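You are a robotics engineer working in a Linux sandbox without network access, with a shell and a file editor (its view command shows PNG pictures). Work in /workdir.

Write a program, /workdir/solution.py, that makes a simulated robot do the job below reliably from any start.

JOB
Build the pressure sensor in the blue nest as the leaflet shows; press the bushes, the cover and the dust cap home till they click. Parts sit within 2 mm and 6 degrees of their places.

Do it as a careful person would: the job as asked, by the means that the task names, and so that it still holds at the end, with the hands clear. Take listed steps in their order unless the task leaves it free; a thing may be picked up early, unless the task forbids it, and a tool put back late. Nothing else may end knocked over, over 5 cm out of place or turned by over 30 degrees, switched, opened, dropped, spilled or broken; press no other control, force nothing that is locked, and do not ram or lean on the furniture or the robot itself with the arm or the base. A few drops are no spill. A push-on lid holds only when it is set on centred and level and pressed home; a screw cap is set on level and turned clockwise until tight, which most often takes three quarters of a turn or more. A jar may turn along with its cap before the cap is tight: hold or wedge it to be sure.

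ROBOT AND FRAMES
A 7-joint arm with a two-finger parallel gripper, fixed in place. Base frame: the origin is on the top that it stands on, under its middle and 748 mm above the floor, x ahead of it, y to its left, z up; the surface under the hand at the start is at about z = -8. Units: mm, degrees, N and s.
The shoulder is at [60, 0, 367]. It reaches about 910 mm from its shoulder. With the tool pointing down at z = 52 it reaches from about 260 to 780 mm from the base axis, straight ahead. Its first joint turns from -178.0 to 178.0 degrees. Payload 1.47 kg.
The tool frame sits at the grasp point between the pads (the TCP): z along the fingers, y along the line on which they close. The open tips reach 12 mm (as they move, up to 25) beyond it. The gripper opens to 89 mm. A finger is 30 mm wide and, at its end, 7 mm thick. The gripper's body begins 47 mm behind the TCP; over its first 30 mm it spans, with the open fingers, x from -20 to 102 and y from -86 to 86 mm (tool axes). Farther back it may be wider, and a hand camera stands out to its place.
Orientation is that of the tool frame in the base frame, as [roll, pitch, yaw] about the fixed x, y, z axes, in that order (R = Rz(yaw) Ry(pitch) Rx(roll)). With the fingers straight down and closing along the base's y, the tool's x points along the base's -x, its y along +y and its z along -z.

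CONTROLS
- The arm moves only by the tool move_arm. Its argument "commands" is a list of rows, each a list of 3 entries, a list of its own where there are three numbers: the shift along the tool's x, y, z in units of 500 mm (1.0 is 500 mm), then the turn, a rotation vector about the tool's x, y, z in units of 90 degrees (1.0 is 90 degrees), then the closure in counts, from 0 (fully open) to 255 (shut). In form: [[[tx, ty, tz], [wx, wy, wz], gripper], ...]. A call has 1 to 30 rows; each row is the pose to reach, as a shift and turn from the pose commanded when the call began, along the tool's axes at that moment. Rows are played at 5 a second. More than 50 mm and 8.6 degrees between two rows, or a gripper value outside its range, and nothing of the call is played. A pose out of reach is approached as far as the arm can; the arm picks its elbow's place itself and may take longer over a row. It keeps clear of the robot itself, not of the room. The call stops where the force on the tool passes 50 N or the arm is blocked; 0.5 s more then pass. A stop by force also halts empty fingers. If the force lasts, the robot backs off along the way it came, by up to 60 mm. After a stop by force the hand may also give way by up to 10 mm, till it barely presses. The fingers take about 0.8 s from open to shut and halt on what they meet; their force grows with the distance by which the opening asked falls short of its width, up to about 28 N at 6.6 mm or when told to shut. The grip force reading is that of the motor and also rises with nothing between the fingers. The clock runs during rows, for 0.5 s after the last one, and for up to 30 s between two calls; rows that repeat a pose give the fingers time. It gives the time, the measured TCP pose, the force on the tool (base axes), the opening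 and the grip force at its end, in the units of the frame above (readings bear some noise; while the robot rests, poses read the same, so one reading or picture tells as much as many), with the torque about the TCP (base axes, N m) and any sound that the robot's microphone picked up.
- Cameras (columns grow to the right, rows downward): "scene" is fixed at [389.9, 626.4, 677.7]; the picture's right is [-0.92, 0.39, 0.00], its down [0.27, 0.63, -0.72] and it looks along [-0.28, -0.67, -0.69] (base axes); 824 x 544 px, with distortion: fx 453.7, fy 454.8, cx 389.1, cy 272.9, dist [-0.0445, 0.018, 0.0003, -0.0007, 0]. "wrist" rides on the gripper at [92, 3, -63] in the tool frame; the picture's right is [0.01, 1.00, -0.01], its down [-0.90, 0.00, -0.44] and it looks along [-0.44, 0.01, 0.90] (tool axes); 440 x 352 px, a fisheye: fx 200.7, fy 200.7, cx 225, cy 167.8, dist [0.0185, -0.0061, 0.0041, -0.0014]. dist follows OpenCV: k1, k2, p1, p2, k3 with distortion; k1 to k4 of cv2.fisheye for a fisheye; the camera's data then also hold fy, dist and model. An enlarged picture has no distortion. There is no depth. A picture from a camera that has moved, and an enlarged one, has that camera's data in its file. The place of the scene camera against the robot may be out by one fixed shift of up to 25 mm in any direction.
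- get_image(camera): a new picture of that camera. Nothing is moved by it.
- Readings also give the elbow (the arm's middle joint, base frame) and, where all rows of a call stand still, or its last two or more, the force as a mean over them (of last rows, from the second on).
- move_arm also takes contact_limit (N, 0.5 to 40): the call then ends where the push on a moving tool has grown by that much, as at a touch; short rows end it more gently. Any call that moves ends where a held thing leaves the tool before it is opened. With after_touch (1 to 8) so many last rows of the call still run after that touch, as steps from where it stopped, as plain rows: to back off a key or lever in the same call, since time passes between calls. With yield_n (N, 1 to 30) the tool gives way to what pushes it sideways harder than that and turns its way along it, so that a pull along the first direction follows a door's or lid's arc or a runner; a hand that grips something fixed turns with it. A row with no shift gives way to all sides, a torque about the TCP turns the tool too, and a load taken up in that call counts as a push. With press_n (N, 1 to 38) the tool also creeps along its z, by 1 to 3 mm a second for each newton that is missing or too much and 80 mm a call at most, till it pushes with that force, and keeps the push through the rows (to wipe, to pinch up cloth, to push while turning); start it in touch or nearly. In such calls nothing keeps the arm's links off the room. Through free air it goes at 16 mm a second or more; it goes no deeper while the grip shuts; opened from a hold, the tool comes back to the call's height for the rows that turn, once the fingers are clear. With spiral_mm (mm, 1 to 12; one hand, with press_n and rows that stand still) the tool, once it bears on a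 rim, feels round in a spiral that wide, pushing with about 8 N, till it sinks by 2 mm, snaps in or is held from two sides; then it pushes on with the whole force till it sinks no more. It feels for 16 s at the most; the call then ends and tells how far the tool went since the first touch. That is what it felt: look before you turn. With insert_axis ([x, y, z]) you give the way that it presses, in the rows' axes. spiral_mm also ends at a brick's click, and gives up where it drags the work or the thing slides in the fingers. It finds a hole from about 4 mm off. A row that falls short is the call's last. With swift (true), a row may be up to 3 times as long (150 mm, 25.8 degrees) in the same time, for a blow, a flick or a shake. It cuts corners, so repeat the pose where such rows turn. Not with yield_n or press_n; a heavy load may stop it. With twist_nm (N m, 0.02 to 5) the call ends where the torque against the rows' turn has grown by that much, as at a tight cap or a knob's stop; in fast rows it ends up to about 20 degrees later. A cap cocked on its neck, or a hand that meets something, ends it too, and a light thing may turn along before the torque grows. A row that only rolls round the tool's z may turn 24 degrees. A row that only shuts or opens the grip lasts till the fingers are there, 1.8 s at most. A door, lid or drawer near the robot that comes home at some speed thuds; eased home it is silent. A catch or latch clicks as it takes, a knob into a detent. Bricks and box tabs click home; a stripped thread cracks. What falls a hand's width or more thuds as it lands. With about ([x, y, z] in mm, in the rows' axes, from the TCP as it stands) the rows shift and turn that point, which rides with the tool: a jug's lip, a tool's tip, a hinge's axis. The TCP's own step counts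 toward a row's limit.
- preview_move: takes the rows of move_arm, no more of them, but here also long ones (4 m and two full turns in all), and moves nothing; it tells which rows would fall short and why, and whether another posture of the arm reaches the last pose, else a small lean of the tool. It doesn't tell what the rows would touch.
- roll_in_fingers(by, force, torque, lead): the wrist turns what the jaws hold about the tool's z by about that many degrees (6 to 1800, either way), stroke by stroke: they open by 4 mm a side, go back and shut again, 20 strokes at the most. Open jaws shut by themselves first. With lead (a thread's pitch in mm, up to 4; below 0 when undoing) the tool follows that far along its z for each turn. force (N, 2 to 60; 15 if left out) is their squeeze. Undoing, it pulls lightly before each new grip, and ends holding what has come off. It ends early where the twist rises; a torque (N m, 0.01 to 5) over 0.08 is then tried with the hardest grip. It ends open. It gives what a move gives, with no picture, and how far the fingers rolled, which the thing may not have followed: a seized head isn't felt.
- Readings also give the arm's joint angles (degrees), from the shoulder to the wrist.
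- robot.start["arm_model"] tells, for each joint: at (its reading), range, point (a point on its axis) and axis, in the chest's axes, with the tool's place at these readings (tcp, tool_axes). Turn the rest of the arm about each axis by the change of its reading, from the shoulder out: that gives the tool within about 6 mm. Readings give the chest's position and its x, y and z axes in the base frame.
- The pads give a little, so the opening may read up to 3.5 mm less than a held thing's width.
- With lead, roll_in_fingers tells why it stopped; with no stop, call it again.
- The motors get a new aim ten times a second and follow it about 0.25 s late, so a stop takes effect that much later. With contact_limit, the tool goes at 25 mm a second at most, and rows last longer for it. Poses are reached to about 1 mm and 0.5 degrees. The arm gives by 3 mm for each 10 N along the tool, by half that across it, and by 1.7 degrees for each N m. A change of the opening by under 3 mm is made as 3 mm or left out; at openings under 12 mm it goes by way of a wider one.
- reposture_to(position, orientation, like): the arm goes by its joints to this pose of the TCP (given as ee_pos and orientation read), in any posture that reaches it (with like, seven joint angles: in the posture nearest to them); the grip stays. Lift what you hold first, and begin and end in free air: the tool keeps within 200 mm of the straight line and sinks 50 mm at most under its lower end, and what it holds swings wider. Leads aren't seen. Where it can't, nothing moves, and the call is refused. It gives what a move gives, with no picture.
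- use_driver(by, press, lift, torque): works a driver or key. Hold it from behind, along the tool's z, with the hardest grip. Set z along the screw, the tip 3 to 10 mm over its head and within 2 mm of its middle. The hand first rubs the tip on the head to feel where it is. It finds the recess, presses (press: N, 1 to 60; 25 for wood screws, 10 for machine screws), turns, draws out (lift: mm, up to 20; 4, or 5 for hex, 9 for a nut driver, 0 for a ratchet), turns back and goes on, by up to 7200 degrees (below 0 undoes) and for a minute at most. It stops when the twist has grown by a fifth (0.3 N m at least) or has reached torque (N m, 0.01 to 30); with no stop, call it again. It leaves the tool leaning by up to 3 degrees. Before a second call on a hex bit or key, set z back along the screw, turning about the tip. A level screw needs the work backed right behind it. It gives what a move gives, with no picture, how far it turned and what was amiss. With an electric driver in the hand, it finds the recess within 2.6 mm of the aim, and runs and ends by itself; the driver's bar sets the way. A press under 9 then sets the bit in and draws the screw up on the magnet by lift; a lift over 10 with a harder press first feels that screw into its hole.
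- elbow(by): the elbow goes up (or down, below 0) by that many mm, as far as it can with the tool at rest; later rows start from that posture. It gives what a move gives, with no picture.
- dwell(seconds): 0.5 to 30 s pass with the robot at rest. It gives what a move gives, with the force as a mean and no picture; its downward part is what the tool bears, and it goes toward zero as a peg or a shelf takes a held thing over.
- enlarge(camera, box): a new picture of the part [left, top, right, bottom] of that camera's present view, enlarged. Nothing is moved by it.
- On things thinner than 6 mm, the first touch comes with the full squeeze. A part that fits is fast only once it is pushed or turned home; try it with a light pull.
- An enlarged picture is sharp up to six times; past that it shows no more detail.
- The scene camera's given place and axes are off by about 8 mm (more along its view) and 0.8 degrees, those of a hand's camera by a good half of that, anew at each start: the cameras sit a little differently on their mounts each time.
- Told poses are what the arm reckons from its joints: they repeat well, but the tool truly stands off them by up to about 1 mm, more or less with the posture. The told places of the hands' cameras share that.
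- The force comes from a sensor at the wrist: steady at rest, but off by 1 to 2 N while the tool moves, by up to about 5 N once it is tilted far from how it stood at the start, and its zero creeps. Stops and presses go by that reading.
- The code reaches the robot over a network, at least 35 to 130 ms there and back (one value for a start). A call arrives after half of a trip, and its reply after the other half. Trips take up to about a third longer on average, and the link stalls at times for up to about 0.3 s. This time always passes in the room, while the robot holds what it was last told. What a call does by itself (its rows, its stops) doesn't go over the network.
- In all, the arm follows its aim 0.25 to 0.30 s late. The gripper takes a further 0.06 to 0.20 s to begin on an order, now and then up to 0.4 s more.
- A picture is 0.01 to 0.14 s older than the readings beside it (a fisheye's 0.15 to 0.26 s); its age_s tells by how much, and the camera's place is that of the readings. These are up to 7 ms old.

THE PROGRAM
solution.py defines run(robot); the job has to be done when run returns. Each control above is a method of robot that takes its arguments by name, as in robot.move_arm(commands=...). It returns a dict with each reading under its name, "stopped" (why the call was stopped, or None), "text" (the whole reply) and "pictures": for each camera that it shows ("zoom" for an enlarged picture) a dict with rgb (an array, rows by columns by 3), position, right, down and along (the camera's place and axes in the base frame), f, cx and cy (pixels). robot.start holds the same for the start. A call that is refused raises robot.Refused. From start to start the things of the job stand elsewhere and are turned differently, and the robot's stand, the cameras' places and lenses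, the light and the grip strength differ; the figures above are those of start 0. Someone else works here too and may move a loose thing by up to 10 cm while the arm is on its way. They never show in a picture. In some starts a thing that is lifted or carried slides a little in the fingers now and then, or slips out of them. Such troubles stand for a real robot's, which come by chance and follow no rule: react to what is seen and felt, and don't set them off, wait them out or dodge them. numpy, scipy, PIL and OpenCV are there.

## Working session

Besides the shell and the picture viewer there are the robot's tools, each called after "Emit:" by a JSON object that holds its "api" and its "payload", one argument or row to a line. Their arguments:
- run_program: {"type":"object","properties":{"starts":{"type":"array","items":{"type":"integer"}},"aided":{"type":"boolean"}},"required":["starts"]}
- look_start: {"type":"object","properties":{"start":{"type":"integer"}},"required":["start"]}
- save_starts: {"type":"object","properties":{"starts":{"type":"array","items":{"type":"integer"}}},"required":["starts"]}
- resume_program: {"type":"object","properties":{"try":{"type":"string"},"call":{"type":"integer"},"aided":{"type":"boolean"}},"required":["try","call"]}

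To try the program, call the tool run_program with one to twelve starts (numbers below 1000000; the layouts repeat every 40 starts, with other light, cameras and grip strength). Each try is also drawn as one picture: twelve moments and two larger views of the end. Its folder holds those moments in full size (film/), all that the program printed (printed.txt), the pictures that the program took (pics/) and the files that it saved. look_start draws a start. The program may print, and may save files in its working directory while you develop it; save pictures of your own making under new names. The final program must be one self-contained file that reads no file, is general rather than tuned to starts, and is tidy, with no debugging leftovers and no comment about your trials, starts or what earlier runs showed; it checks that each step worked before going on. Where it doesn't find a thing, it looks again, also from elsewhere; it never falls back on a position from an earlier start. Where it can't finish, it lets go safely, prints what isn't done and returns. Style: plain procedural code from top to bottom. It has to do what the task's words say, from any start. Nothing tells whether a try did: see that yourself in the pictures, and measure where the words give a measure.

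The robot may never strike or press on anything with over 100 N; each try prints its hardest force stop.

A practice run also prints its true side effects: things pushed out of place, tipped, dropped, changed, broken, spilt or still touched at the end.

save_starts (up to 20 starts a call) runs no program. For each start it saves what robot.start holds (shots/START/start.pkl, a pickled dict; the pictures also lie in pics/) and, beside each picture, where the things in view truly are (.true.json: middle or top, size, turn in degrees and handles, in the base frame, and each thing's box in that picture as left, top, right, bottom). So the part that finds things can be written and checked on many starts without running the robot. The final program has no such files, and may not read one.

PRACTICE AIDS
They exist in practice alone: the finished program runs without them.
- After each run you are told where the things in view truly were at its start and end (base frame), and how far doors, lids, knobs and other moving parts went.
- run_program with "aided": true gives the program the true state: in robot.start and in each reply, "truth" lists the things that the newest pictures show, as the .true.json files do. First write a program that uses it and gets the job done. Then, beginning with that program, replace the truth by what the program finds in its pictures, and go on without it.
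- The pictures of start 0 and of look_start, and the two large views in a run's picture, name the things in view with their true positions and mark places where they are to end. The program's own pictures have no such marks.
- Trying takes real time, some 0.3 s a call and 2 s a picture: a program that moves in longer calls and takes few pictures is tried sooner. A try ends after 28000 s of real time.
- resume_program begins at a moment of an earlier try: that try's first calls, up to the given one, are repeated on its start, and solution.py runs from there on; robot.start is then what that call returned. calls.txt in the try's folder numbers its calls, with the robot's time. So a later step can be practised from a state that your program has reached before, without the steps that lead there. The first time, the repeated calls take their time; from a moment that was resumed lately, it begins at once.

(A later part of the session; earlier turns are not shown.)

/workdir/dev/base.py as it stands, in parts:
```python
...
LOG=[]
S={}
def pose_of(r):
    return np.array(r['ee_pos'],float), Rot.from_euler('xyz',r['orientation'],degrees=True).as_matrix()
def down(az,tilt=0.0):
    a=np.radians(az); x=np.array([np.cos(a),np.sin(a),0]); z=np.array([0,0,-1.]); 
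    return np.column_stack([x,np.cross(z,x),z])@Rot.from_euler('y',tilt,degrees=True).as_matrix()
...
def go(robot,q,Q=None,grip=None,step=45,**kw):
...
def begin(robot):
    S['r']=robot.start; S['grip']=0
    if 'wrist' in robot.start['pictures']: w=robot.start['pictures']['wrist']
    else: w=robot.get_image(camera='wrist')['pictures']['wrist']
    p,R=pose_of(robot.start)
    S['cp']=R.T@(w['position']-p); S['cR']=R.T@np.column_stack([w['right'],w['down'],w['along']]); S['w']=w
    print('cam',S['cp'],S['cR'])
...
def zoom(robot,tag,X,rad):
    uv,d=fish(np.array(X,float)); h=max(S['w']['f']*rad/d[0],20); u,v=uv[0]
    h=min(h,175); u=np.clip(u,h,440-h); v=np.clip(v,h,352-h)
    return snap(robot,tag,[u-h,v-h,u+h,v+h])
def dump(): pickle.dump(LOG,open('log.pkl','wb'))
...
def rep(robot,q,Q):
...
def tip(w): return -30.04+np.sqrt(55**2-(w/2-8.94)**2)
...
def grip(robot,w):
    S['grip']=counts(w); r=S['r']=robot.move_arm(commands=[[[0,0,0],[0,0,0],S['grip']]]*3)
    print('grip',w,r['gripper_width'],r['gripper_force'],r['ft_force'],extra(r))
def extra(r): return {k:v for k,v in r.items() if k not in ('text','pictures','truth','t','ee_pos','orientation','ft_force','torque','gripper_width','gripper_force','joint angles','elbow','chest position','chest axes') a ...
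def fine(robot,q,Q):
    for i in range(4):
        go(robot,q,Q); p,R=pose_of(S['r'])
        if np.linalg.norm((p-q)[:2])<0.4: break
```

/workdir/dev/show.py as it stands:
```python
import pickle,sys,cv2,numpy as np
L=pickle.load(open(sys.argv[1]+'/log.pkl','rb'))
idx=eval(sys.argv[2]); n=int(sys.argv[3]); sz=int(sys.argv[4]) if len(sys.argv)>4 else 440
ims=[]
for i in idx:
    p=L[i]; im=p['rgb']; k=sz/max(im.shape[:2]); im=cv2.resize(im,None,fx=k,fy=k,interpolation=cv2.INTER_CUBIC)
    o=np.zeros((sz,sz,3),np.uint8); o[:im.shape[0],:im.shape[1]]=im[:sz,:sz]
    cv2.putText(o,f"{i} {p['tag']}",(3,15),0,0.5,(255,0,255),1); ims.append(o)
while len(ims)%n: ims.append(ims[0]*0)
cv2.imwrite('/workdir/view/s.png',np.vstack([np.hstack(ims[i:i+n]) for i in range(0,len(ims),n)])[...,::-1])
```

View /workdir/view/s.png

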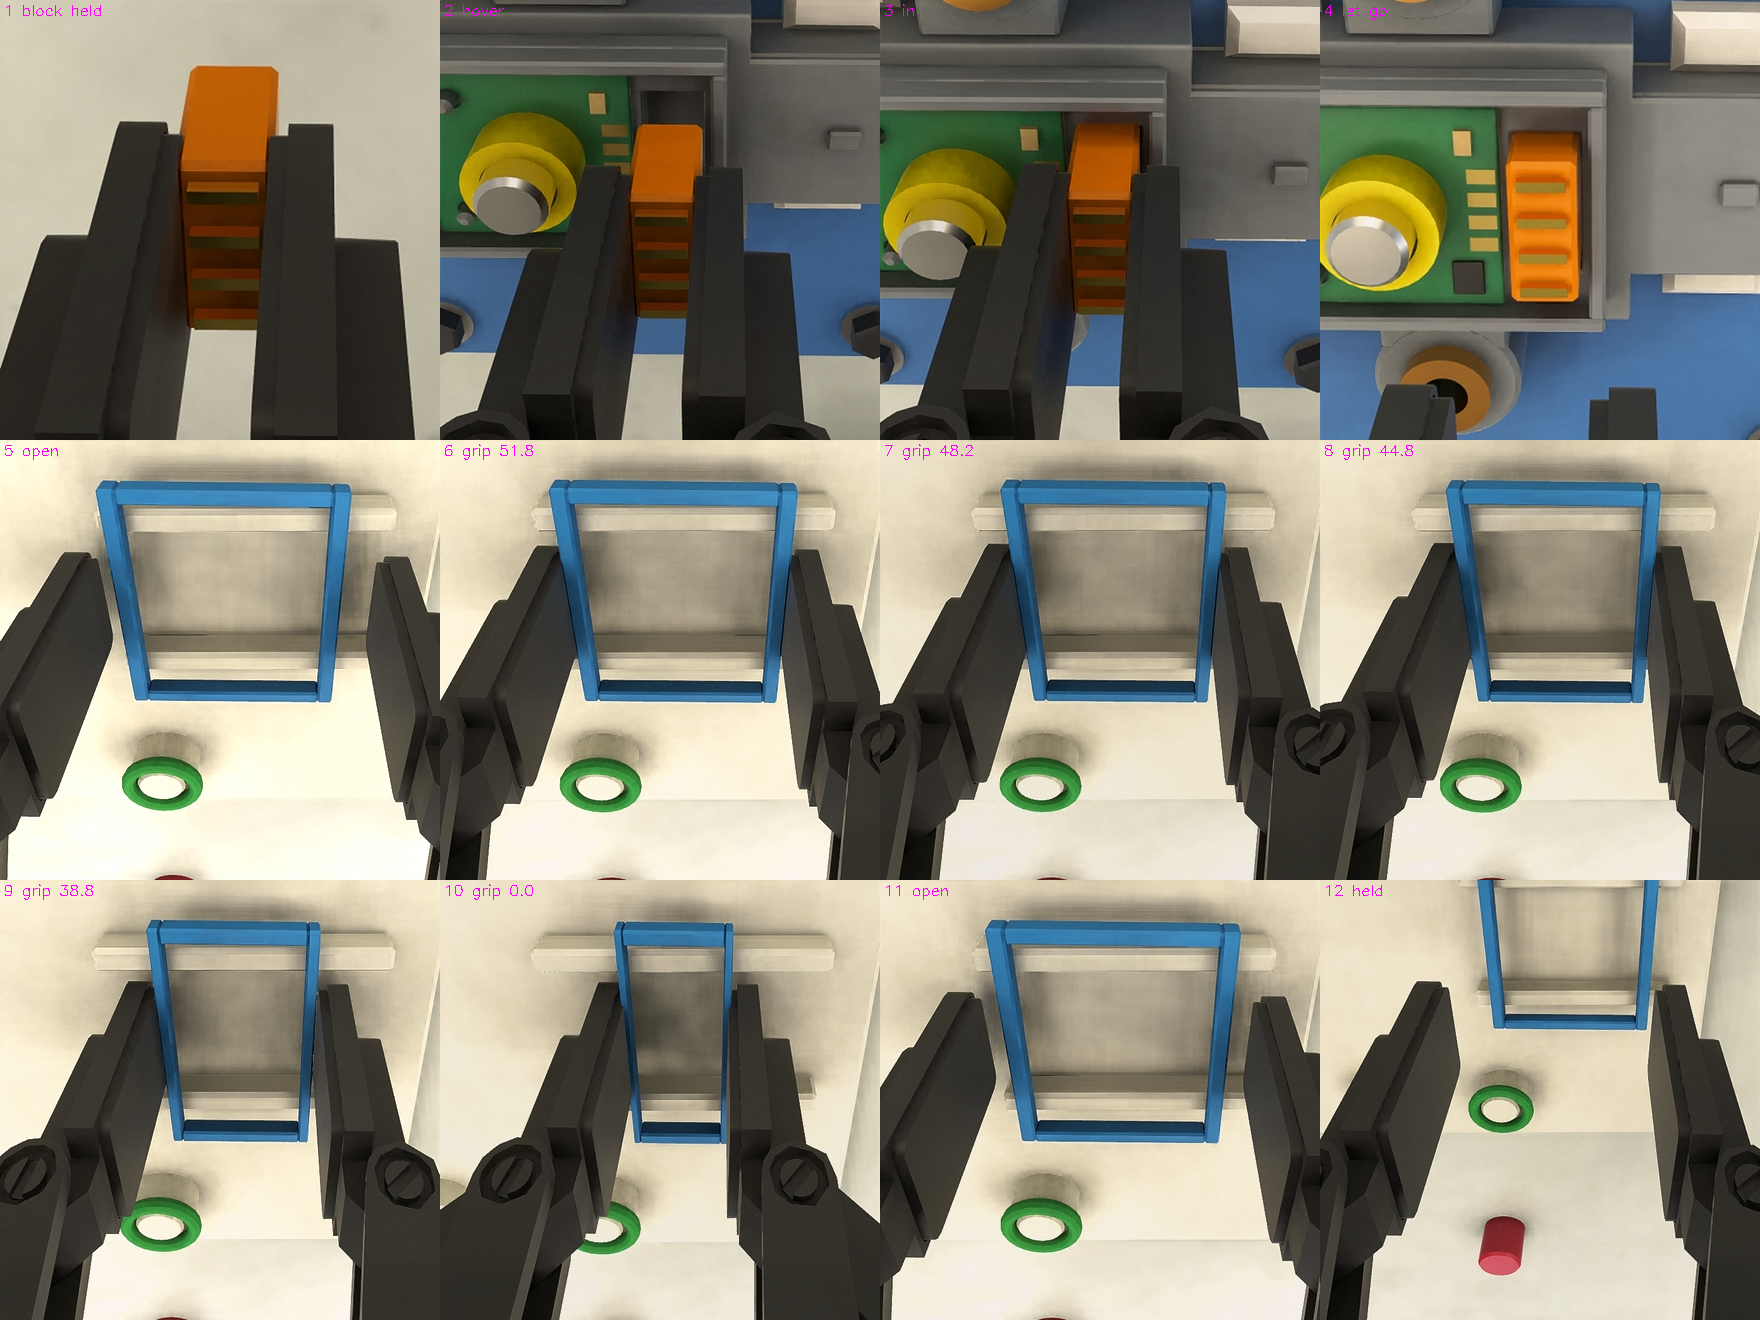

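```bash
cd /workdir && tail -45 runs/009_start0/calls.txt | cut -c1-60 | tr '\n' ';' ; cp dev/base.py solution.py && cat >> solution.py <<'E'
def tr(n):
    print([ (t['name'],t['centre'],t['size'] if 'size' in t else '',t['foot_top_z'],t['yaw'],t['tilt']) for t in LOG[-1]['truth'] if n in t['name']])
def press(robot,f,n=8,**kw):
    r=S['r']=robot.move_arm(commands=[[[0,0,0],[0,0,0],S['grip']]]*n,press_n=f,**kw); print('press',f,r['ee_pos'],r['ft_force'],r['gripper_width'],r['t'],extra(r))
    if kw: print(r['text'])
def run(robot):
    begin(robot); S['arm']=pickle.load(open('/workdir/shots/0/start.pkl','rb'))['arm_model']
    S['cp']=S['cp']+S['cR']@[7,2.3,-4.4]
    Rn=Rot.from_euler('z',-2.3,degrees=True).as_matrix(); H=np.array([290.72,219.4,4.8])+Rn@[0,12*K,0]
    try:
        grip(robot,14)
        p=np.array((653,260.7,7.8)); w=3.6*K; dz=0.3+tip(w); Q=down(93.36); off=Rot.from_euler('z',3.36,degrees=True).apply([-23.2*K,0,0]); q=p+off+[0,0,dz]
        go(robot,q+[0,0,25],Q); fine(robot,q,Q)
        zoom(robot,'open',p,43); tr('gasket')
        grip(robot,0); zoom(robot,'grip',p,43); tr('gasket')
        go(robot,q+[0,0,80],Q); zoom(robot,'held',p+[0,0,80],43); tr('gasket')
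        Q=down(87.7); t=H+[0,0,25*K]; q=t+Rn@[-23.2*K,0,dz]
        rep(robot,q+[0,0,60],Q); fine(robot,q+[0,0,12],Q); zoom(robot,'hover',t,45); tr('gasket')
        r=go(robot,q+[0,0,-3],Q,step=1.,contact_limit=3); print('left',r['ee_pos'][2]-q[2]); zoom(robot,'in',t,45); tr('gasket')
        grip(robot,w+4); zoom(robot,'open',t,45); tr('gasket'); go(robot,q+[0,0,60],Q); zoom(robot,'let go',t,45); tr('gasket')
        for n,p,yaw,gd,w,th,seat,sy,ph in [('cover',(62.15,381.95,-8.3),100.1,0,15,24,(0,0,20),0,46),('seal',(629.9,180.5,7.8),0,0,23.8,-0.5,(0,0,42.6),0,None)]:
            print('=====',n); w*=K; th*=K
            Q=down(yaw+gd); dz=th+tip(w); q=np.array(p)+[0,0,dz]
            rep(robot,[q[0],q[1],130],Q); grip(robot,w+12); go(robot,q+[0,0,25],Q); fine(robot,q,Q)
            if n=='seal':
                for ww in (w-2,w-5.5,0): grip(robot,ww); zoom(robot,n+' grip',q-[0,0,dz-5],max(w*.8,22))
                grip(robot,w+8); grip(robot,w-2)
            else: grip(robot,0)
            go(robot,q+[0,0,90],Q)
            Q=down(-2.3+sy+gd); t=H+Rn@seat*K; q=t+[0,0,dz]
            rep(robot,q+[0,0,60],Q)
            fine(robot,q+[0,0,30],Q)
            r=go(robot,q+[0,0,-2],Q,step=1.5,contact_limit=4); print('left',r['ee_pos'][2]-q[2],q)
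            for f in ((10,20,30) if n=='cover' else (3,5,8,12,16)):
                press(robot,f); zoom(robot,n+' press',t+[0,0,15],35); tr(n)
            grip(robot,w+5); go(robot,q+[0,0,60],Q); zoom(robot,n+' let go',t+[0,0,10],45); tr(n)
    finally: dump()
E
```

```text
149 175.0 s move_arm;150 175.1 s enlarge;151 176.9 s move_arm;152 176.9 s get_image;153 179.2 s reposture_to;154 179.2 s get_image;155 180.8 s move_arm;156 182.2 s move_arm;157 183.0 s move_arm;158 184.8 s move_arm;159 185.8 s move_arm;160 185.8 s enlarge;161 187.8 s reposture_to;162 188.8 s move_arm;163 189.7 s move_arm;164 189.8 s enlarge;165 192.2 s move_arm;166 192.3 s enlarge;167 193.8 s move_arm;168 195.0 s move_arm;169 195.0 s enlarge;170 195.8 s move_arm;171 198.8 s reposture_to;172 200.7 s move_arm;173 201.7 s move_arm;174 203.2 s move_arm;175 204.0 s move_arm;176 204.9 s move_arm;177 206.5 s move_arm;178 206.6 s enlarge;179 208.0 s move_arm;180 208.0 s enlarge;181 209.4 s move_arm;182 209.4 s enlarge;183 210.8 s move_arm;184 210.9 s enlarge;185 212.8 s move_arm;186 212.9 s enlarge;187 214.5 s move_arm;188 214.5 s enlarge;189 216.3 s move_arm;190 216.4 s enlarge;191 218.2 s move_arm;192 219.7 s move_arm;193 219.8 s enlarge;
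```

Emit:
{"api": "resume_program", "payload": {
  "try": "009_start0",
  "call": 193,
  "aided": true
}}

```text
start 0: the program ran to its end; ended at 306 s after 76 calls; force stops 0; side effects: none; picture: runs/010_start0/film.png
truly, at the start (base frame, mm): open housing middle [117.0, 282.0, 5.0], turned 3.0 degrees; contact block middle [437.0, 53.0, 2.0], turned 15.0 degrees; circuit board middle [377.0, 358.0, 0.0], turned 43.0 degrees; gel ring middle [576.0, 177.0, 12.0], turned 4.0 degrees; cover gasket middle [652.0, 261.0, 10.0], turned 3.0 degrees; stem seal middle [630.0, 181.0, 10.0], turned -179.0 degrees; stem cover middle [62.0, 382.0, 17.0], turned -80.0 degrees; flanged bush middle [615.0, 126.0, 1.0], turned -106.0 degrees; flanged bush middle [257.0, 72.0, 1.0], turned -156.0 degrees; dust cap middle [627.0, 59.0, 1.0], turned -141.0 degrees; leaflet middle [191.0, 583.0, 125.0], turned -11.0 degrees
truly, at the end (base frame, mm): open housing middle [290.0, 218.0, 18.0], turned -2.0 degrees; cover gasket middle [626.0, 261.0, 7.0], turned -7.0 degrees; stem seal middle [292.0, 232.0, 74.0], turned 178.0 degrees; stem cover middle [291.0, 232.0, 51.0], turned 178.0 degrees; flanged bush middle [334.0, 230.0, 15.0], turned -117.0 degrees; flanged bush middle [248.0, 234.0, 15.0], turned -178.0 degrees; dust cap middle [627.0, 59.0, 1.0], turned -141.0 degrees; kitting board middle [570.0, 222.0, 2.0], turned 4.0 degrees; leaflet middle [191.0, 583.0, 125.0], turned -11.0 degrees
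[291.2 232.3 134.9] err [ 0.06  0.21 -0.08] [0.1 0.1 0.1] None [ 45.  -2.   0. 158.   0.  24.  47.] [38.4, -2.4, 6.8, 158.1, 1.0, 24.3, 46.5] [ 0.1 -0.4  0.1] 2.0 2.22
go [291.2 232.3 104.9] err [-0.54 -0.29  0.12] [-0.2  -0.09 -0.  ] None [0.1, -0.2, -0.3] 25.6 [38.4, 4.4, 6.4, 158.1, -2.5, 17.6, 49.4] [] 1.04
go [291.2 232.3 104.9] err [-0.44 -0.29  0.12] [-0.2  -0.09  0.1 ] None [-0.1, 0.1, -0.3] 25.6 [38.4, 4.4, 6.4, 158.1, -2.5, 17.6, 49.3] [] 0.74
go [291.2 232.3 104.9] err [ 0.96  0.11 -0.08] [0.41 0.18 0.1 ] None [-0.4, -0.2, -0.1] 25.6 [37.9, 4.5, 6.7, 158.1, -0.4, 17.3, 47.2] [] 1.09
go [291.2 232.3 104.9] err [-0.14 -0.19  0.12] [-0.21 -0.19 -0.4 ] None [-0.4, -0.3, 0.2] 25.6 [38.5, 4.4, 6.3, 158.1, -2.5, 17.6, 49.9] [] 0.68
go [291.2 232.3  72.9] err [ 0.06  0.61 24.82] [-0.3  -0.09 -0.4 ] stopped in row 7: the force on the tool changed by as much as was asked; the commanded pose now lies on the row's line, as far along as the tool got [-0.2, -0.4, 0.1] 25.6 [38.6, 6.2, 6.1, 157.8, -3.3, 16.2, 50.5] [] 2.67
left 22.817590961981907 [291.23770012 232.2896077   74.88240904]
press 3 [291.5, 232.9, 97.5] [-0.1, 1.3, 2.8] 25.6 293.1 {'stopped': None, 'mean force': [-0.58, 0.49, 2.78]}
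snap 14 seal press
[('stem seal', [292.0, 233.0, 76.0], [26.0, 26.0, 4.0], [73.0, 78.0], 179.0, 1)]
press 5 [291.7, 233.0, 97.2] [-1.2, -0.2, 4.8] 25.6 295.3 {'stopped': None, 'mean force': [-1.06, -0.11, 4.93]}
snap 15 seal press
[('stem seal', [292.0, 233.0, 76.0], [26.0, 26.0, 4.0], [73.0, 78.0], 179.0, 1)]
press 8 [291.8, 233.3, 92.7] [0.2, -0.8, 4.5] 25.6 297.6 {'stopped': None, 'mean force': [-0.56, 0.03, 5.16]}
snap 16 seal press
[('stem seal', [292.0, 233.0, 75.0], [26.0, 26.0, 4.0], [71.0, 79.0], 179.0, 5)]
press 12 [291.7, 233.0, 80.2] [-0.4, -0.7, 4.3] 25.2 299.8 {'stopped': None, 'mean force': [-0.36, -0.43, 5.27]}
snap 17 seal press
[('stem seal', [292.0, 233.0, 74.0], [26.0, 26.0, 4.0], [69.0, 80.0], 178.0, 10)]
press 16 [291.7, 232.3, 73.9] [-3.4, -2.1, 14.9] 25.6 302.6 {'stopped': None, 'mean force': [-2.43, -1.96, 12.57]}
snap 18 seal press
[('stem seal', [292.0, 232.0, 74.0], [26.0, 26.0, 4.0], [68.0, 80.0], 178.0, 12)]
grip 30.585 30.4 0.1 [-0.2, -0.5, 0.0] {'stopped': None, 'mean force': [-0.29, -0.21, 0.3]}
go [291.2 232.3 134.9] err [-0.54 -0.09 -5.48] [ 0.4  -0.12 -0.1 ] None [-0.1, 0.0, 0.2] 30.4 [37.2, -1.4, 8.1, 158.5, 1.0, 22.6, 46.7] [] 0.63
snap 19 seal let go
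[('stem seal', [292.0, 232.0, 74.0], [26.0, 26.0, 4.0], [68.0, 80.0], 178.0, 12)]
```

```bash
cd /workdir && grep -v '^snap' runs/010_start0/printed.txt | cut -c1-250; python dev/show.py runs/010_start0 'range(len(L))' 5 390
```

```text
cam [ 90.91328094   2.53129074 -62.04142097] [[ 0.01057585 -0.89574047 -0.44440225]
 [ 0.99986591  0.00570245  0.01222872]
 [-0.00838155 -0.44446404  0.89572574]]
grip 14 14.0 0.1 [-0.1, -0.2, -0.2] {'stopped': None, 'mean force': [-0.21, -0.23, -0.2]}
go [628.1 259.2  57.6] err [0.8  0.06 0.69] [ 0.1   0.01 -0.06] None [0.1, -0.3, -0.4] 14.0 [23.4, 51.6, 1.3, 86.4, -1.5, 42.0, -67.9] [] 0.5
go [628.1 259.2  32.6] err [-0.4   0.16 -0.11] [-0.01  0.1  -0.06] None [-0.1, -0.2, -0.3] 14.0 [23.4, 54.8, 1.4, 85.4, -1.7, 39.8, -67.8] [] 0.5
go [628.1 259.2  32.6] err [-0.4   0.16 -0.21] [ 0.1   0.01 -0.06] None [0.1, -0.2, 0.0] 14.0 [23.4, 54.8, 1.4, 85.4, -1.7, 39.8, -67.8] [] 0.44
go [628.1 259.2  32.6] err [ 0.6  -0.14 -0.61] [ 0.1   0.01 -0.06] None [0.0, -0.3, -0.3] 14.0 [23.3, 55.0, 1.4, 85.2, -1.7, 39.9, -67.8] [] 0.45
go [628.1 259.2  32.6] err [ 0.6  -0.04  0.69] [ 0.1   0.01 -0.06] None [-0.1, -0.3, -0.2] 14.0 [23.3, 54.8, 1.4, 85.3, -1.7, 39.9, -67.8] [] 0.45
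[('cover gasket', [653.0, 261.0, 10.0], [54.0, 69.0, 4.0], [8.0, 12.0], 3.0, 0)]
grip 0 4.0 25.7 [0.0, -0.5, -0.1] {'stopped': None, 'mean force': [-0.07, -0.43, -0.13]}
[('cover gasket', [653.0, 261.0, 10.0], [54.0, 69.0, 4.0], [8.0, 13.0], 3.0, 0)]
go [628.1 259.2 112.6] err [-1.    0.26  0.39] [-0.    0.   -0.06] stopped in row 2: the held thing left the tool; the commanded pose is now the measured one [0.2, -0.4, -0.1] 0.0 [22.9, 45.1, 2.1, 87.9, -2.0, 47.0, -67.6] [] 1.12
[('cover gasket', [626.0, 261.0, 7.0], [54.0, 69.0, 4.0], [1.0, 13.0], -7.0, 9)]
rep [266.3 233.3 116.5] err [-0.22 -0.19  0.41] [ 0.3  -0.01  0.2 ] None [ 49.  -1.  -0. 161.   0.  19. -39.] [41.5, -1.0, 7.0, 161.6, 0.8, 19.1, -40.2] [0.7 0.  0.3] 2.3 1.48
go [266.3 233.3  68.5] err [ 0.28  0.21 -0.49] [-0.19  0.21 -0.3 ] None [-0.1, -0.1, 0.1] 0.0 [42.5, 11.9, 4.5, 159.9, -6.1, 8.7, -34.5] [] 1.02
[('cover gasket', [626.0, 261.0, 7.0], [54.0, 69.0, 4.0], [1.0, 13.0], -7.0, 9)]
go [266.3 233.3  53.5] err [ 0.08 -0.19  2.81] [-0.41 -0.28  0.2 ] stopped in row 15: the force on the tool changed by as much as was asked; the commanded pose now lies on the row's line, as far along as the tool got [-0.2, -0.5, 0.9] 0.0 [45.2, 15.0
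left -0.187084973903616
[('cover gasket', [626.0, 261.0, 7.0], [54.0, 69.0, 4.0], [1.0, 13.0], -7.0, 9)]
grip 7.87 8.0 0.0 [0.0, -0.1, 0.1] {'stopped': None, 'mean force': [-0.23, -0.21, 0.55]}
[('cover gasket', [626.0, 261.0, 7.0], [54.0, 69.0, 4.0], [1.0, 13.0], -7.0, 9)]
go [266.3 233.3 116.5] err [-0.02 -0.29 -0.19] [ 0.4  -0.12 -0.3 ] None [0.0, 0.0, 0.0] 8.0 [39.3, -0.8, 9.3, 161.7, 1.0, 18.8, -39.8] [] 0.79
[('cover gasket', [626.0, 261.0, 7.0], [54.0, 69.0, 4.0], [1.0, 13.0], -7.0, 9)]
===== cover
rep [ 62.2 382.  130. ] err [-0.15 -0.25 -0.2 ] [-0.08 -0.12  0.  ] None [ 90.   7.  -0. 147.   0.  26. -10.] [90.8, 6.9, -1.0, 147.3, -0.1, 25.9, -10.3] [-0.2  0.1  0.3] 1.9 0.94
grip 28.125 28.0 0.1 [0.3, 0.0, -0.1] {'stopped': None, 'mean force': [0.29, -0.14, -0.12]}
go [ 62.2 382.   67.5] err [0.55 0.35 0.45] [-0.02  0.1   0.  ] None [0.3, -0.9, 0.3] 28.0 [89.3, 19.1, 0.2, 146.4, 0.2, 14.5, -10.7] [] 0.57
go [ 62.2 382.   42.5] err [-0.85  0.65  0.35] [0.16 0.23 0.  ] None [0.2, 0.0, -0.1] 28.0 [89.2, 24.3, 0.5, 145.4, 0.0, 10.1, -10.5] [] 0.46
go [ 62.2 382.   42.5] err [ 0.05 -0.65 -0.45] [-0.05 -0.31  0.1 ] None [-0.2, 0.1, 0.0] 28.0 [90.2, 24.4, -0.5, 145.4, -0.5, 10.3, -9.9] [] 0.76
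go [ 62.2 382.   42.5] err [ 0.35 -0.75 -0.25] [0.08 0.12 0.  ] None [-0.1, 0.0, -0.4] 28.0 [89.2, 24.3, 0.4, 145.5, 0.0, 10.1, -10.5] [] 0.42
go [ 62.2 382.   42.5] err [-0.45  1.25  0.75] [ 0.08  0.12 -0.1 ] None [0.0, 0.0, -0.2] 28.0 [89.4, 24.3, 0.3, 145.2, -0.1, 10.4, -10.3] [] 0.43
grip 0 16.0 27.8 [0.1, -0.1, -0.2] {'stopped': None, 'mean force': [-0.04, -0.04, -0.17]}
go [ 62.2 382.  132.5] err [ 0.05 -0.35 -0.15] [-0.08 -0.12  0.  ] None [-0.1, -0.1, -0.1] 16.0 [91.8, 6.4, -2.0, 147.4, 0.3, 26.2, -10.5] [] 0.95
rep [291.2 232.3 137.1] err [ 0.36 -0.69  0.35] [0.2  0.09 0.2 ] None [ 45.  -3.   0. 158.   0.  25.  47.] [45.0, -3.0, -0.1, 158.2, 0.5, 24.8, 46.7] [-0.  -0.4 -0.2] 2.0 2.05
go [291.2 232.3 107.1] err [-0.14  0.41 -0.35] [-0.51 -0.18 -0.4 ] None [-0.1, -0.2, -0.5] 16.0 [45.3, 4.2, -0.1, 157.8, -1.6, 18.2, 49.4] [] 0.81
go [291.2 232.3 107.1] err [0.06 0.21 0.15] [0.2  0.09 0.1 ] None [-0.3, -0.1, -0.1] 16.0 [44.8, 3.8, 0.3, 158.2, 0.5, 17.9, 46.8] [] 0.72
go [291.2 232.3  75.1] err [0.36 0.31 7.65] [0.2  0.09 0.1 ] stopped in row 19: the force on the tool changed by as much as was asked; the commanded pose now lies on the row's line, as far along as the tool got [-0.1, -0.3, 0.4] 16.0 [44.7, 9.8, 0.4,
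left 5.647000502336667 [291.23770012 232.2896077   77.0529995 ]
press 10 [292.0, 233.0, 78.6] [0.1, -1.0, 8.7] 16.0 259.4 {'stopped': None, 'mean force': [-0.26, -1.0, 7.46]}
[('cover gasket', [626.0, 261.0, 7.0], [54.0, 69.0, 4.0], [1.0, 13.0], -7.0, 9), ('stem cover', [291.0, 233.0, 52.0], [54.0, 69.0, 50.0], [27.0, 77.0], 178.0, 1)]
press 20 [292.2, 232.7, 77.6] [-2.2, -4.0, 19.8] 16.0 261.6 {'stopped': None, 'mean force': [-1.94, -3.82, 18.54], 'heard': 'snap'}
[('cover gasket', [626.0, 261.0, 7.0], [54.0, 69.0, 4.0], [1.0, 13.0], -7.0, 9), ('stem cover', [291.0, 233.0, 51.0], [54.0, 69.0, 50.0], [27.0, 76.0], 178.0, 0)]
press 30 [292.3, 232.8, 77.5] [-4.4, -6.2, 28.2] 16.0 263.9 {'stopped': None, 'mean force': [-4.75, -6.39, 29.23]}
[('cover gasket', [626.0, 261.0, 7.0], [54.0, 69.0, 4.0], [1.0, 13.0], -7.0, 9), ('stem cover', [291.0, 233.0, 51.0], [54.0, 69.0, 50.0], [27.0, 76.0], 178.0, 0)]
grip 21.125 20.8 0.0 [-0.2, 0.0, 0.0] {'stopped': None, 'mean force': [-0.19, -0.01, 0.02]}
go [291.2 232.3 137.1] err [-1.94 -0.09 -9.55] [-0.  -0.1  0.1] None [-0.5, 0.1, 0.1] 20.8 [44.5, -1.0, 0.8, 158.5, -0.1, 22.4, 47.6] [] 0.59
[('cover gasket', [626.0, 261.0, 7.0], [54.0, 69.0, 4.0], [1.0, 13.0], -7.0, 9), ('stem cover', [291.0, 233.0, 51.0], [54.0, 69.0, 50.0], [27.0, 76.0], 178.0, 0)]
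===== seal
rep [629.9 180.5 130. ] err [-0.4  0.9  0.1] [ 0.  -0.  -0.2] None [18. 39.  0. 96.  0. 45. 18.] [18.8, 38.6, -1.3, 96.2, 1.2, 45.2, 17.1] [-0.2  0.4  0.1] 2.9 1.47
grip 37.585 37.6 0.0 [-0.4, 0.1, 0.1] {'stopped': None, 'mean force': [-0.29, -0.09, -0.06]}
go [629.9 180.5  57.1] err [-0.7   0.1   0.21] [-0.   0.1  0.3] None [-0.1, -0.1, -0.3] 37.6 [18.5, 47.2, -1.0, 95.0, 1.2, 37.9, 16.5] [] 0.98
go [629.9 180.5  32.1] err [ 1.    0.7  -0.29] [ 0.   0.1 -0.1] None [-0.1, -0.1, 0.1] 37.6 [18.5, 50.8, -1.0, 93.4, 1.4, 35.8, 16.9] [] 0.51
go [629.9 180.5  32.1] err [-0.3   0.2   0.21] [ 0.   0.1 -0.1] None [0.1, 0.0, -0.1] 37.6 [18.5, 50.6, -1.0, 93.9, 1.4, 35.6, 16.9] [] 0.43
grip 23.585 25.6 4.3 [-0.4, -0.2, 0.4] {'stopped': None, 'mean force': [-0.35, -0.21, 0.27]}
grip 20.085 25.6 16.4 [-0.4, -0.2, 0.4] {'stopped': None, 'mean force': [-0.42, -0.21, 0.39]}
grip 0 25.6 27.3 [-0.4, -0.3, 0.4] {'stopped': None, 'mean force': [-0.41, -0.24, 0.4]}
grip 33.585 33.6 0.1 [-0.4, -0.2, 0.2] {'stopped': None, 'mean force': [-0.4, -0.23, 0.24]}
grip 23.585 25.6 4.7 [-0.4, -0.2, 0.2] {'stopped': None, 'mean force': [-0.39, -0.23, 0.17]}
go [629.9 180.5 122.1] err [-0.2  -0.1   0.11] [ 0.  -0.  -0.1] None [-0.2, -0.1, 0.6] 25.6 [18.6, 39.4, -1.2, 96.3, 1.1, 44.3, 17.0] [] 1.17
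rep [291.2 232.3 134.9] err [ 0.06  0.21 -0.08] [0.1 0.1 0.1] None [ 45.  -2.   0. 158.   0.  24.  47.] [38.4, -2.4, 6.8, 158.1, 1.0, 24.3, 46.5] [ 0.1 -0.4  0.1] 2.0 2.22
go [291.2 232.3 104.9] err [-0.54 -0.29  0.12] [-0.2  -0.09 -0.  ] None [0.1, -0.2, -0.3] 25.6 [38.4, 4.4, 6.4, 158.1, -2.5, 17.6, 49.4] [] 1.04
go [291.2 232.3 104.9] err [-0.44 -0.29  0.12] [-0.2  -0.09  0.1 ] None [-0.1, 0.1, -0.3] 25.6 [38.4, 4.4, 6.4, 158.1, -2.5, 17.6, 49.3] [] 0.74
go [291.2 232.3 104.9] err [ 0.96  0.11 -0.08] [0.41 0.18 0.1 ] None [-0.4, -0.2, -0.1] 25.6 [37.9, 4.5, 6.7, 158.1, -0.4, 17.3, 47.2] [] 1.09
go [291.2 232.3 104.9] err [-0.14 -0.19  0.12] [-0.21 -0.19 -0.4 ] None [-0.4, -0.3, 0.2] 25.6 [38.5, 4.4, 6.3, 158.1, -2.5, 17.6, 49.9] [] 0.68
go [291.2 232.3  72.9] err [ 0.06  0.61 24.82] [-0.3  -0.09 -0.4 ] stopped in row 7: the force on the tool changed by as much as was asked; the commanded pose now lies on the row's line, as far along as the tool got [-0.2, -0.4, 0.1] 25.6 [38.6, 6.2,
left 22.817590961981907 [291.23770012 232.2896077   74.88240904]
press 3 [291.5, 232.9, 97.5] [-0.1, 1.3, 2.8] 25.6 293.1 {'stopped': None, 'mean force': [-0.58, 0.49, 2.78]}
[('stem seal', [292.0, 233.0, 76.0], [26.0, 26.0, 4.0], [73.0, 78.0], 179.0, 1)]
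press 5 [291.7, 233.0, 97.2] [-1.2, -0.2, 4.8] 25.6 295.3 {'stopped': None, 'mean force': [-1.06, -0.11, 4.93]}
[('stem seal', [292.0, 233.0, 76.0], [26.0, 26.0, 4.0], [73.0, 78.0], 179.0, 1)]
press 8 [291.8, 233.3, 92.7] [0.2, -0.8, 4.5] 25.6 297.6 {'stopped': None, 'mean force': [-0.56, 0.03, 5.16]}
[('stem seal', [292.0, 233.0, 75.0], [26.0, 26.0, 4.0], [71.0, 79.0], 179.0, 5)]
press 12 [291.7, 233.0, 80.2] [-0.4, -0.7, 4.3] 25.2 299.8 {'stopped': None, 'mean force': [-0.36, -0.43, 5.27]}
[('stem seal', [292.0, 233.0, 74.0], [26.0, 26.0, 4.0], [69.0, 80.0], 178.0, 10)]
press 16 [291.7, 232.3, 73.9] [-3.4, -2.1, 14.9] 25.6 302.6 {'stopped': None, 'mean force': [-2.43, -1.96, 12.57]}
[('stem seal', [292.0, 232.0, 74.0], [26.0, 26.0, 4.0], [68.0, 80.0], 178.0, 12)]
grip 30.585 30.4 0.1 [-0.2, -0.5, 0.0] {'stopped': None, 'mean force': [-0.29, -0.21, 0.3]}
go [291.2 232.3 134.9] err [-0.54 -0.09 -5.48] [ 0.4  -0.12 -0.1 ] None [-0.1, 0.0, 0.2] 30.4 [37.2, -1.4, 8.1, 158.5, 1.0, 22.6, 46.7] [] 0.63
[('stem seal', [292.0, 232.0, 74.0], [26.0, 26.0, 4.0], [68.0, 80.0], 178.0, 12)]
```

View /workdir/view/s.png

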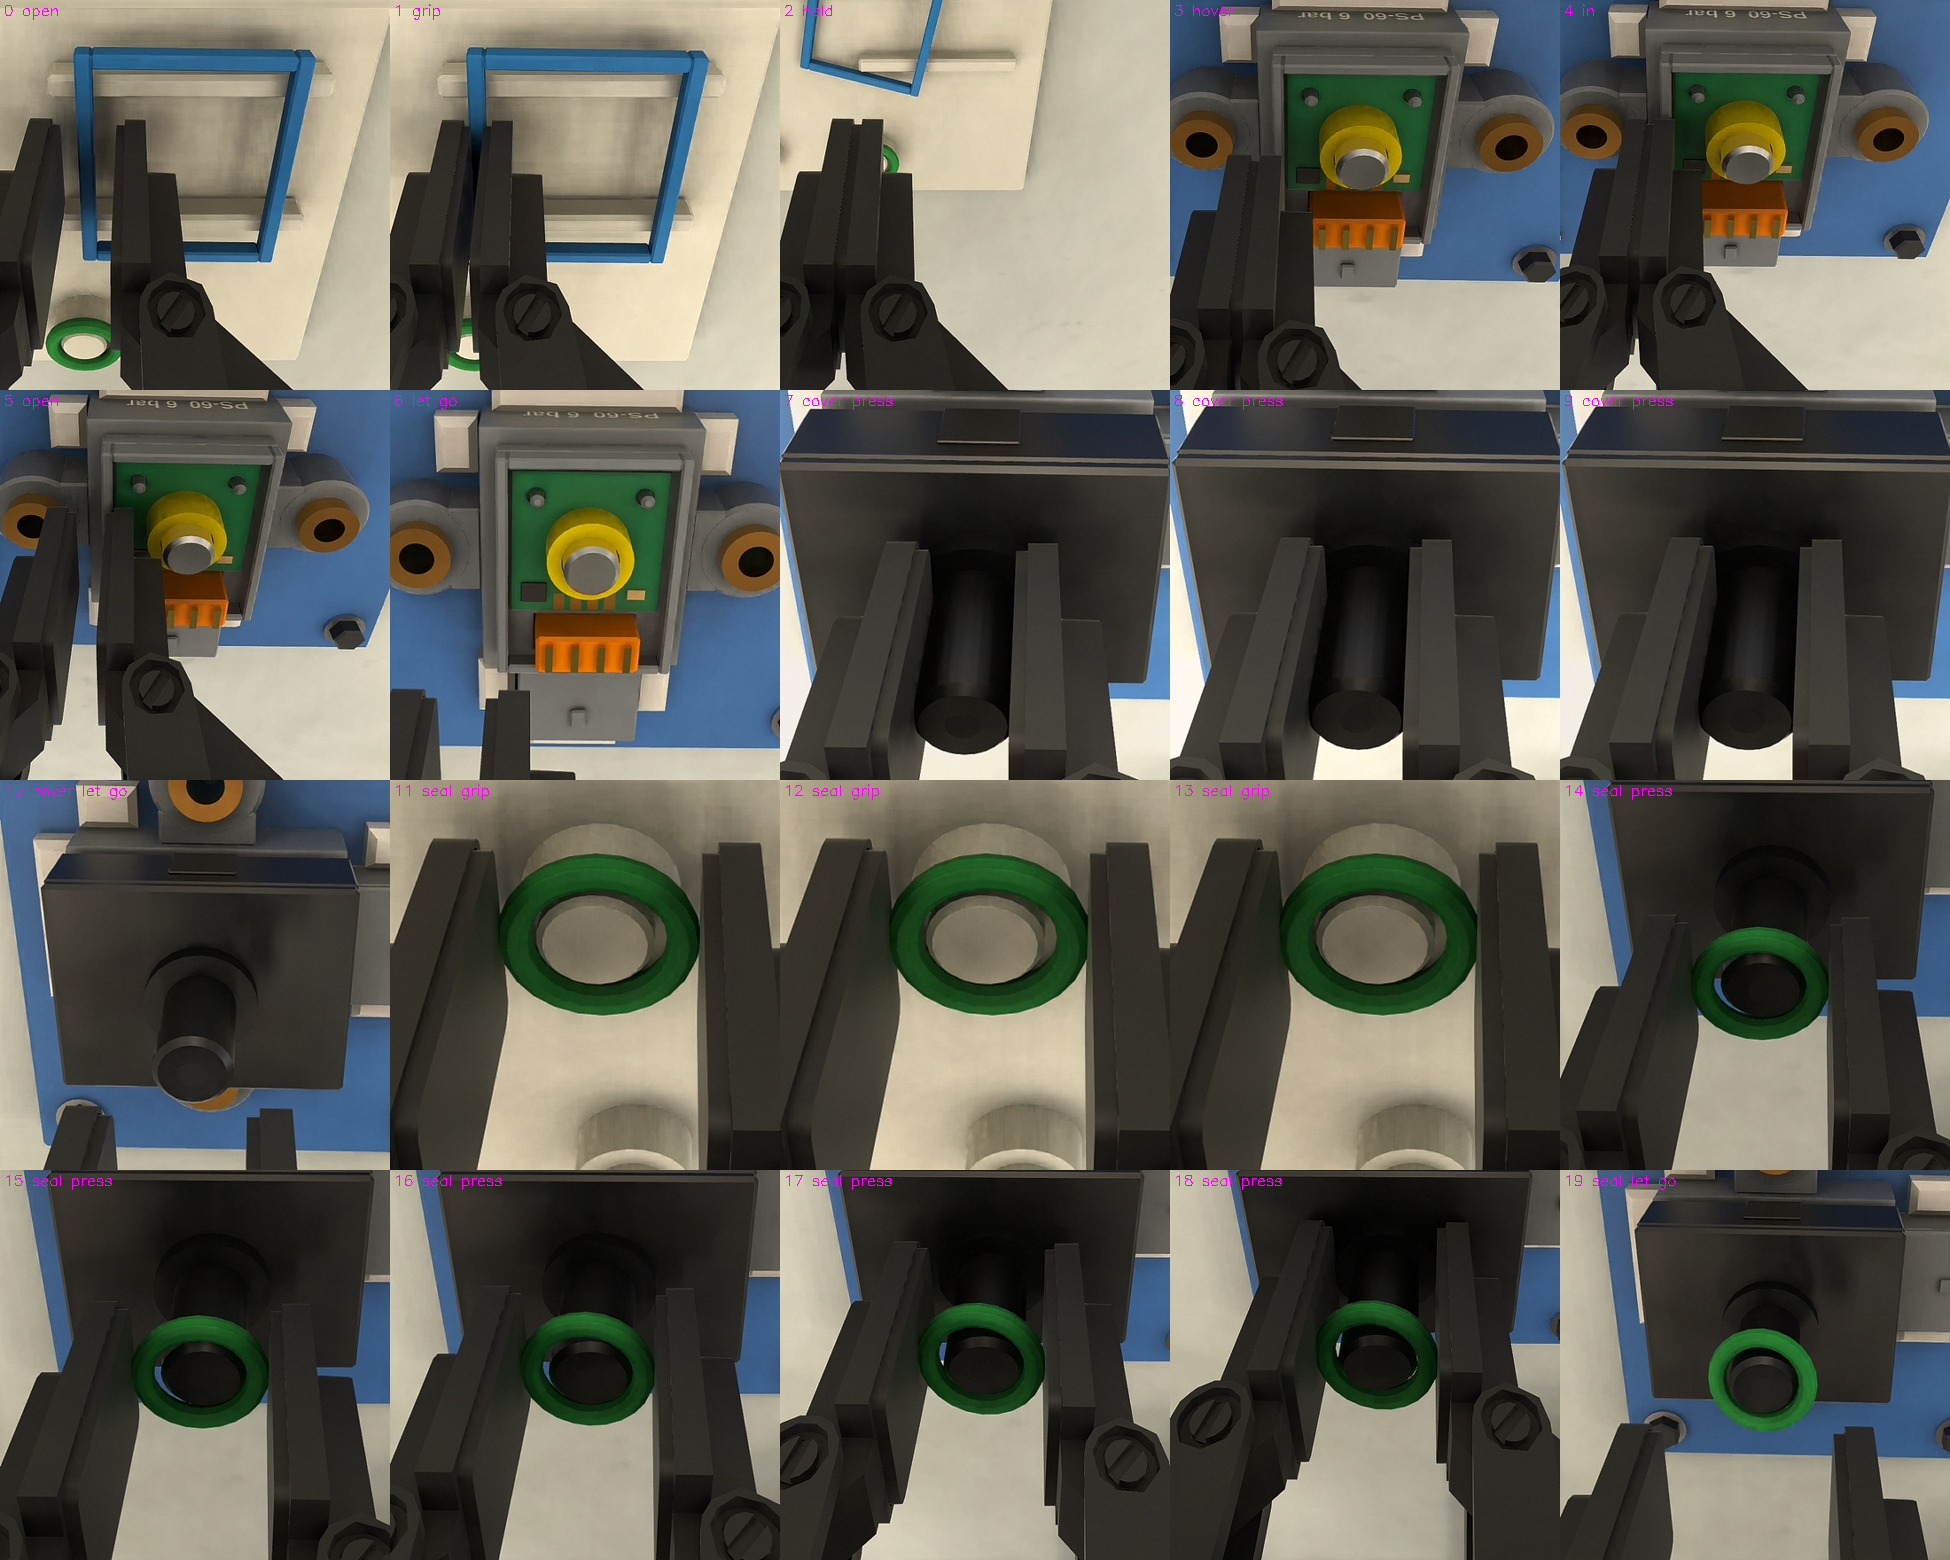

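```bash
cd /workdir && tail -3 runs/008_start0/printed.txt | cut -c1-900; python - <<'E'
import pickle
L=pickle.load(open('/workdir/runs/008_start0/log.pkl','rb'))
for i in range(40,48): print(i,L[i]['tag'],[(t['name'],t['centre'],t['foot_top_z'],t['tilt']) for t in L[i]['truth'] if t['name'] in('stem seal','dust cap','stem cover')])
print(L[47]['truth'][0])
E
sed -n '194,280p' runs/010_start0/calls.txt | tr '\n' ';'
```

```text
snap 47 cap pressed [np.float64(154.22669988920697), np.float64(139.4908358271024), np.float64(264.5399210417442), np.float64(249.80405697963965)] 736.1 287.0 111.0 (440, 440, 3) 0.57
[('open housing', [291.0, 219.0, 18.0], [5.0, 32.0], -2.0, 0), ('circuit board', [292.0, 239.0, 34.0], [26.0, 42.0], -3.0, 0), ('gel ring', [292.0, 239.0, 32.0], [28.0, 37.0], 3.0, 0), ('stem seal', [292.0, 233.0, 60.0], [57.0, 62.0], 178.0, 1), ('stem cover', [292.0, 233.0, 51.0], [27.0, 76.0], 178.0, 0), ('flanged bush', [335.0, 231.0, 15.0], [6.0, 24.0], -117.0, 0), ('flanged bush', [249.0, 234.0, 15.0], [6.0, 24.0], -178.0, 0), ('dust cap', [292.0, 233.0, 71.0], [62.0, 79.0], -137.0, 0)]
go [291.5 231.2 140. ] err [-0.1  0.  -0.2] None None [-0.4, 0.0, -0.3] 0.0 [41.5, -3.6, 3.6, 158.2, 0.4, 25.3, 46.8] [] 0.6
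40 seal in [('stem seal', [291.0, 233.0, 76.0], [73.0, 78.0], 1), ('stem cover', [292.0, 232.0, 51.0], [27.0, 76.0], 0), ('dust cap', [627.0, 59.0, 1.0], [-8.0, 9.0], 0)]
41 seal let go [('stem seal', [291.0, 233.0, 76.0], [73.0, 78.0], 1), ('stem cover', [292.0, 232.0, 51.0], [27.0, 76.0], 0), ('dust cap', [627.0, 59.0, 1.0], [-8.0, 9.0], 0)]
42 cap grip [('stem seal', [291.0, 233.0, 76.0], [73.0, 78.0], 1), ('stem cover', [292.0, 232.0, 51.0], [27.0, 76.0], 0), ('dust cap', [627.0, 59.0, 1.0], [-8.0, 9.0], 0)]
43 cap held [('stem seal', [291.0, 233.0, 76.0], [73.0, 78.0], 1), ('stem cover', [292.0, 232.0, 51.0], [27.0, 76.0], 0), ('dust cap', [627.0, 59.0, 42.0], [33.0, 51.0], 1)]
44 cap hover [('stem seal', [291.0, 233.0, 76.0], [73.0, 78.0], 1), ('stem cover', [292.0, 232.0, 51.0], [27.0, 76.0], 0), ('dust cap', [291.0, 232.0, 103.0], [94.0, 112.0], 1)]
45 cap in [('stem seal', [292.0, 233.0, 75.0], [72.0, 77.0], 1), ('stem cover', [292.0, 232.0, 51.0], [27.0, 76.0], 0), ('dust cap', [292.0, 233.0, 86.0], [77.0, 95.0], 1)]
46 cap let go [('stem seal', [292.0, 233.0, 75.0], [72.0, 77.0], 1), ('stem cover', [292.0, 232.0, 51.0], [27.0, 76.0], 0), ('dust cap', [292.0, 233.0, 85.0], [76.0, 94.0], 1)]
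47 cap pressed [('stem seal', [292.0, 233.0, 60.0], [57.0, 62.0], 1), ('stem cover', [292.0, 233.0, 51.0], [27.0, 76.0], 0), ('dust cap', [292.0, 233.0, 71.0], [62.0, 79.0], 0)]
{'name': 'open housing', 'centre': [291.0, 219.0, 18.0], 'size': [114.0, 97.0, 27.0], 'yaw': -2.0, 'tilt': 0, 'foot_top_z': [5.0, 32.0]}
194 219.8 s get_image;195 222.2 s move_arm;196 223.2 s move_arm;197 224.1 s move_arm;198 224.9 s move_arm;199 225.7 s move_arm;200 226.5 s move_arm;201 226.6 s enlarge;202 228.2 s move_arm;203 228.2 s enlarge;204 229.5 s move_arm;205 229.6 s enlarge;206 231.8 s reposture_to;207 232.8 s move_arm;208 232.8 s enlarge;209 236.3 s move_arm;210 236.4 s enlarge;211 237.8 s move_arm;212 237.8 s enlarge;213 238.8 s move_arm;214 238.9 s enlarge;215 240.7 s reposture_to;216 242.2 s move_arm;217 243.2 s move_arm;218 244.0 s move_arm;219 244.8 s move_arm;220 245.6 s move_arm;221 246.4 s move_arm;222 248.2 s move_arm;223 249.2 s move_arm;224 251.2 s reposture_to;225 252.0 s move_arm;226 252.8 s move_arm;227 257.2 s move_arm;228 259.4 s move_arm;229 259.4 s enlarge;230 261.6 s move_arm;231 261.7 s enlarge;232 263.9 s move_arm;233 263.9 s enlarge;234 266.1 s move_arm;235 267.1 s move_arm;236 267.2 s enlarge;237 270.0 s reposture_to;238 272.3 s move_arm;239 273.5 s move_arm;240 274.4 s move_arm;241 275.2 s move_arm;242 276.8 s move_arm;243 276.8 s enlarge;244 278.2 s move_arm;245 278.3 s enlarge;246 279.5 s move_arm;247 279.5 s enlarge;248 280.9 s move_arm;249 282.3 s move_arm;250 283.5 s move_arm;251 285.5 s reposture_to;252 286.4 s move_arm;253 287.2 s move_arm;254 288.0 s move_arm;255 288.8 s move_arm;256 290.9 s move_arm;257 293.1 s move_arm;258 293.1 s enlarge;259 295.3 s move_arm;260 295.4 s enlarge;261 297.6 s move_arm;262 297.6 s enlarge;263 299.8 s move_arm;264 299.9 s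 enlarge;265 302.6 s move_arm;266 302.6 s enlarge;267 304.4 s move_arm;268 305.6 s move_arm;269 305.7 s enlarge;
```

```bash
cd /workdir && cat >> dev/base.py <<'E'
def tr(n):
    print([ (t['name'],t['centre'],t['foot_top_z'],t['yaw'],t['tilt']) for t in LOG[-1]['truth'] if n in t['name']])
def press(robot,f,n=8,**kw):
    r=S['r']=robot.move_arm(commands=[[[0,0,0],[0,0,0],S['grip']]]*n,press_n=f,**kw); print('press',f,r['ee_pos'],r['ft_force'],r['gripper_width'],r['t'],extra(r))
    if kw: print(r['text'])
def rel(robot,d,w=(0,0,0),n=1,**kw):
    R=pose_of(S['r'])[1]
    r=S['r']=robot.move_arm(commands=[[list(R.T@np.array(d,float)/500*(i+1)/n),list(R.T@np.array(w,float)/90*(i+1)/n),S['grip']] for i in range(n)],**kw)
    print('rel',d,w,r['ee_pos'],r['orientation'],r['ft_force'],r['gripper_width'],r['joint angles'],(r['stopped'] or '')[:50]); return r
def init(robot):
    begin(robot); S['arm']=pickle.load(open('/workdir/shots/0/start.pkl','rb'))['arm_model']
    S['cp']=S['cp']+S['cR']@[7,2.3,-4.4]
Rn=Rot.from_euler('z',-2.3,degrees=True).as_matrix(); H=np.array([290.72,219.4,4.8])+Rn@[0,12*K,0]
E
cp dev/base.py solution.py && cat >> solution.py <<'E'
def run(robot):
    init(robot); t=H+[0,0,55]
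    try:
        grip(robot,32); rel(robot,[0,0,15]); grip(robot,18.2); zoom(robot,'a',t,35); tr('seal')
        rel(robot,[0,0,-20],n=15,contact_limit=2)
        for i in range(18):
            r=rel(robot,[0,0,-1.5]); 
            if i%4==0: zoom(robot,'a',t,35); tr('seal')
            if r['ft_force'][2]>25: break
        rel(robot,[0,0,45]); zoom(robot,'a',t,35); tr('seal')
        for i in range(14): rel(robot,[0.2,0,0])
        for i in range(8): rel(robot,[-0.2,0,0])
        for i in range(4): rel(robot,[0,0,0])
        for i in range(10): rel(robot,[0,0,0.4])
        for i in range(10): rel(robot,[0,0,0],[0.15,0,0])
        for i in range(6): rel(robot,[0,0,5]); rel(robot,[0,0,-5])
    finally: dump()
E
```

```text
(no output)
```

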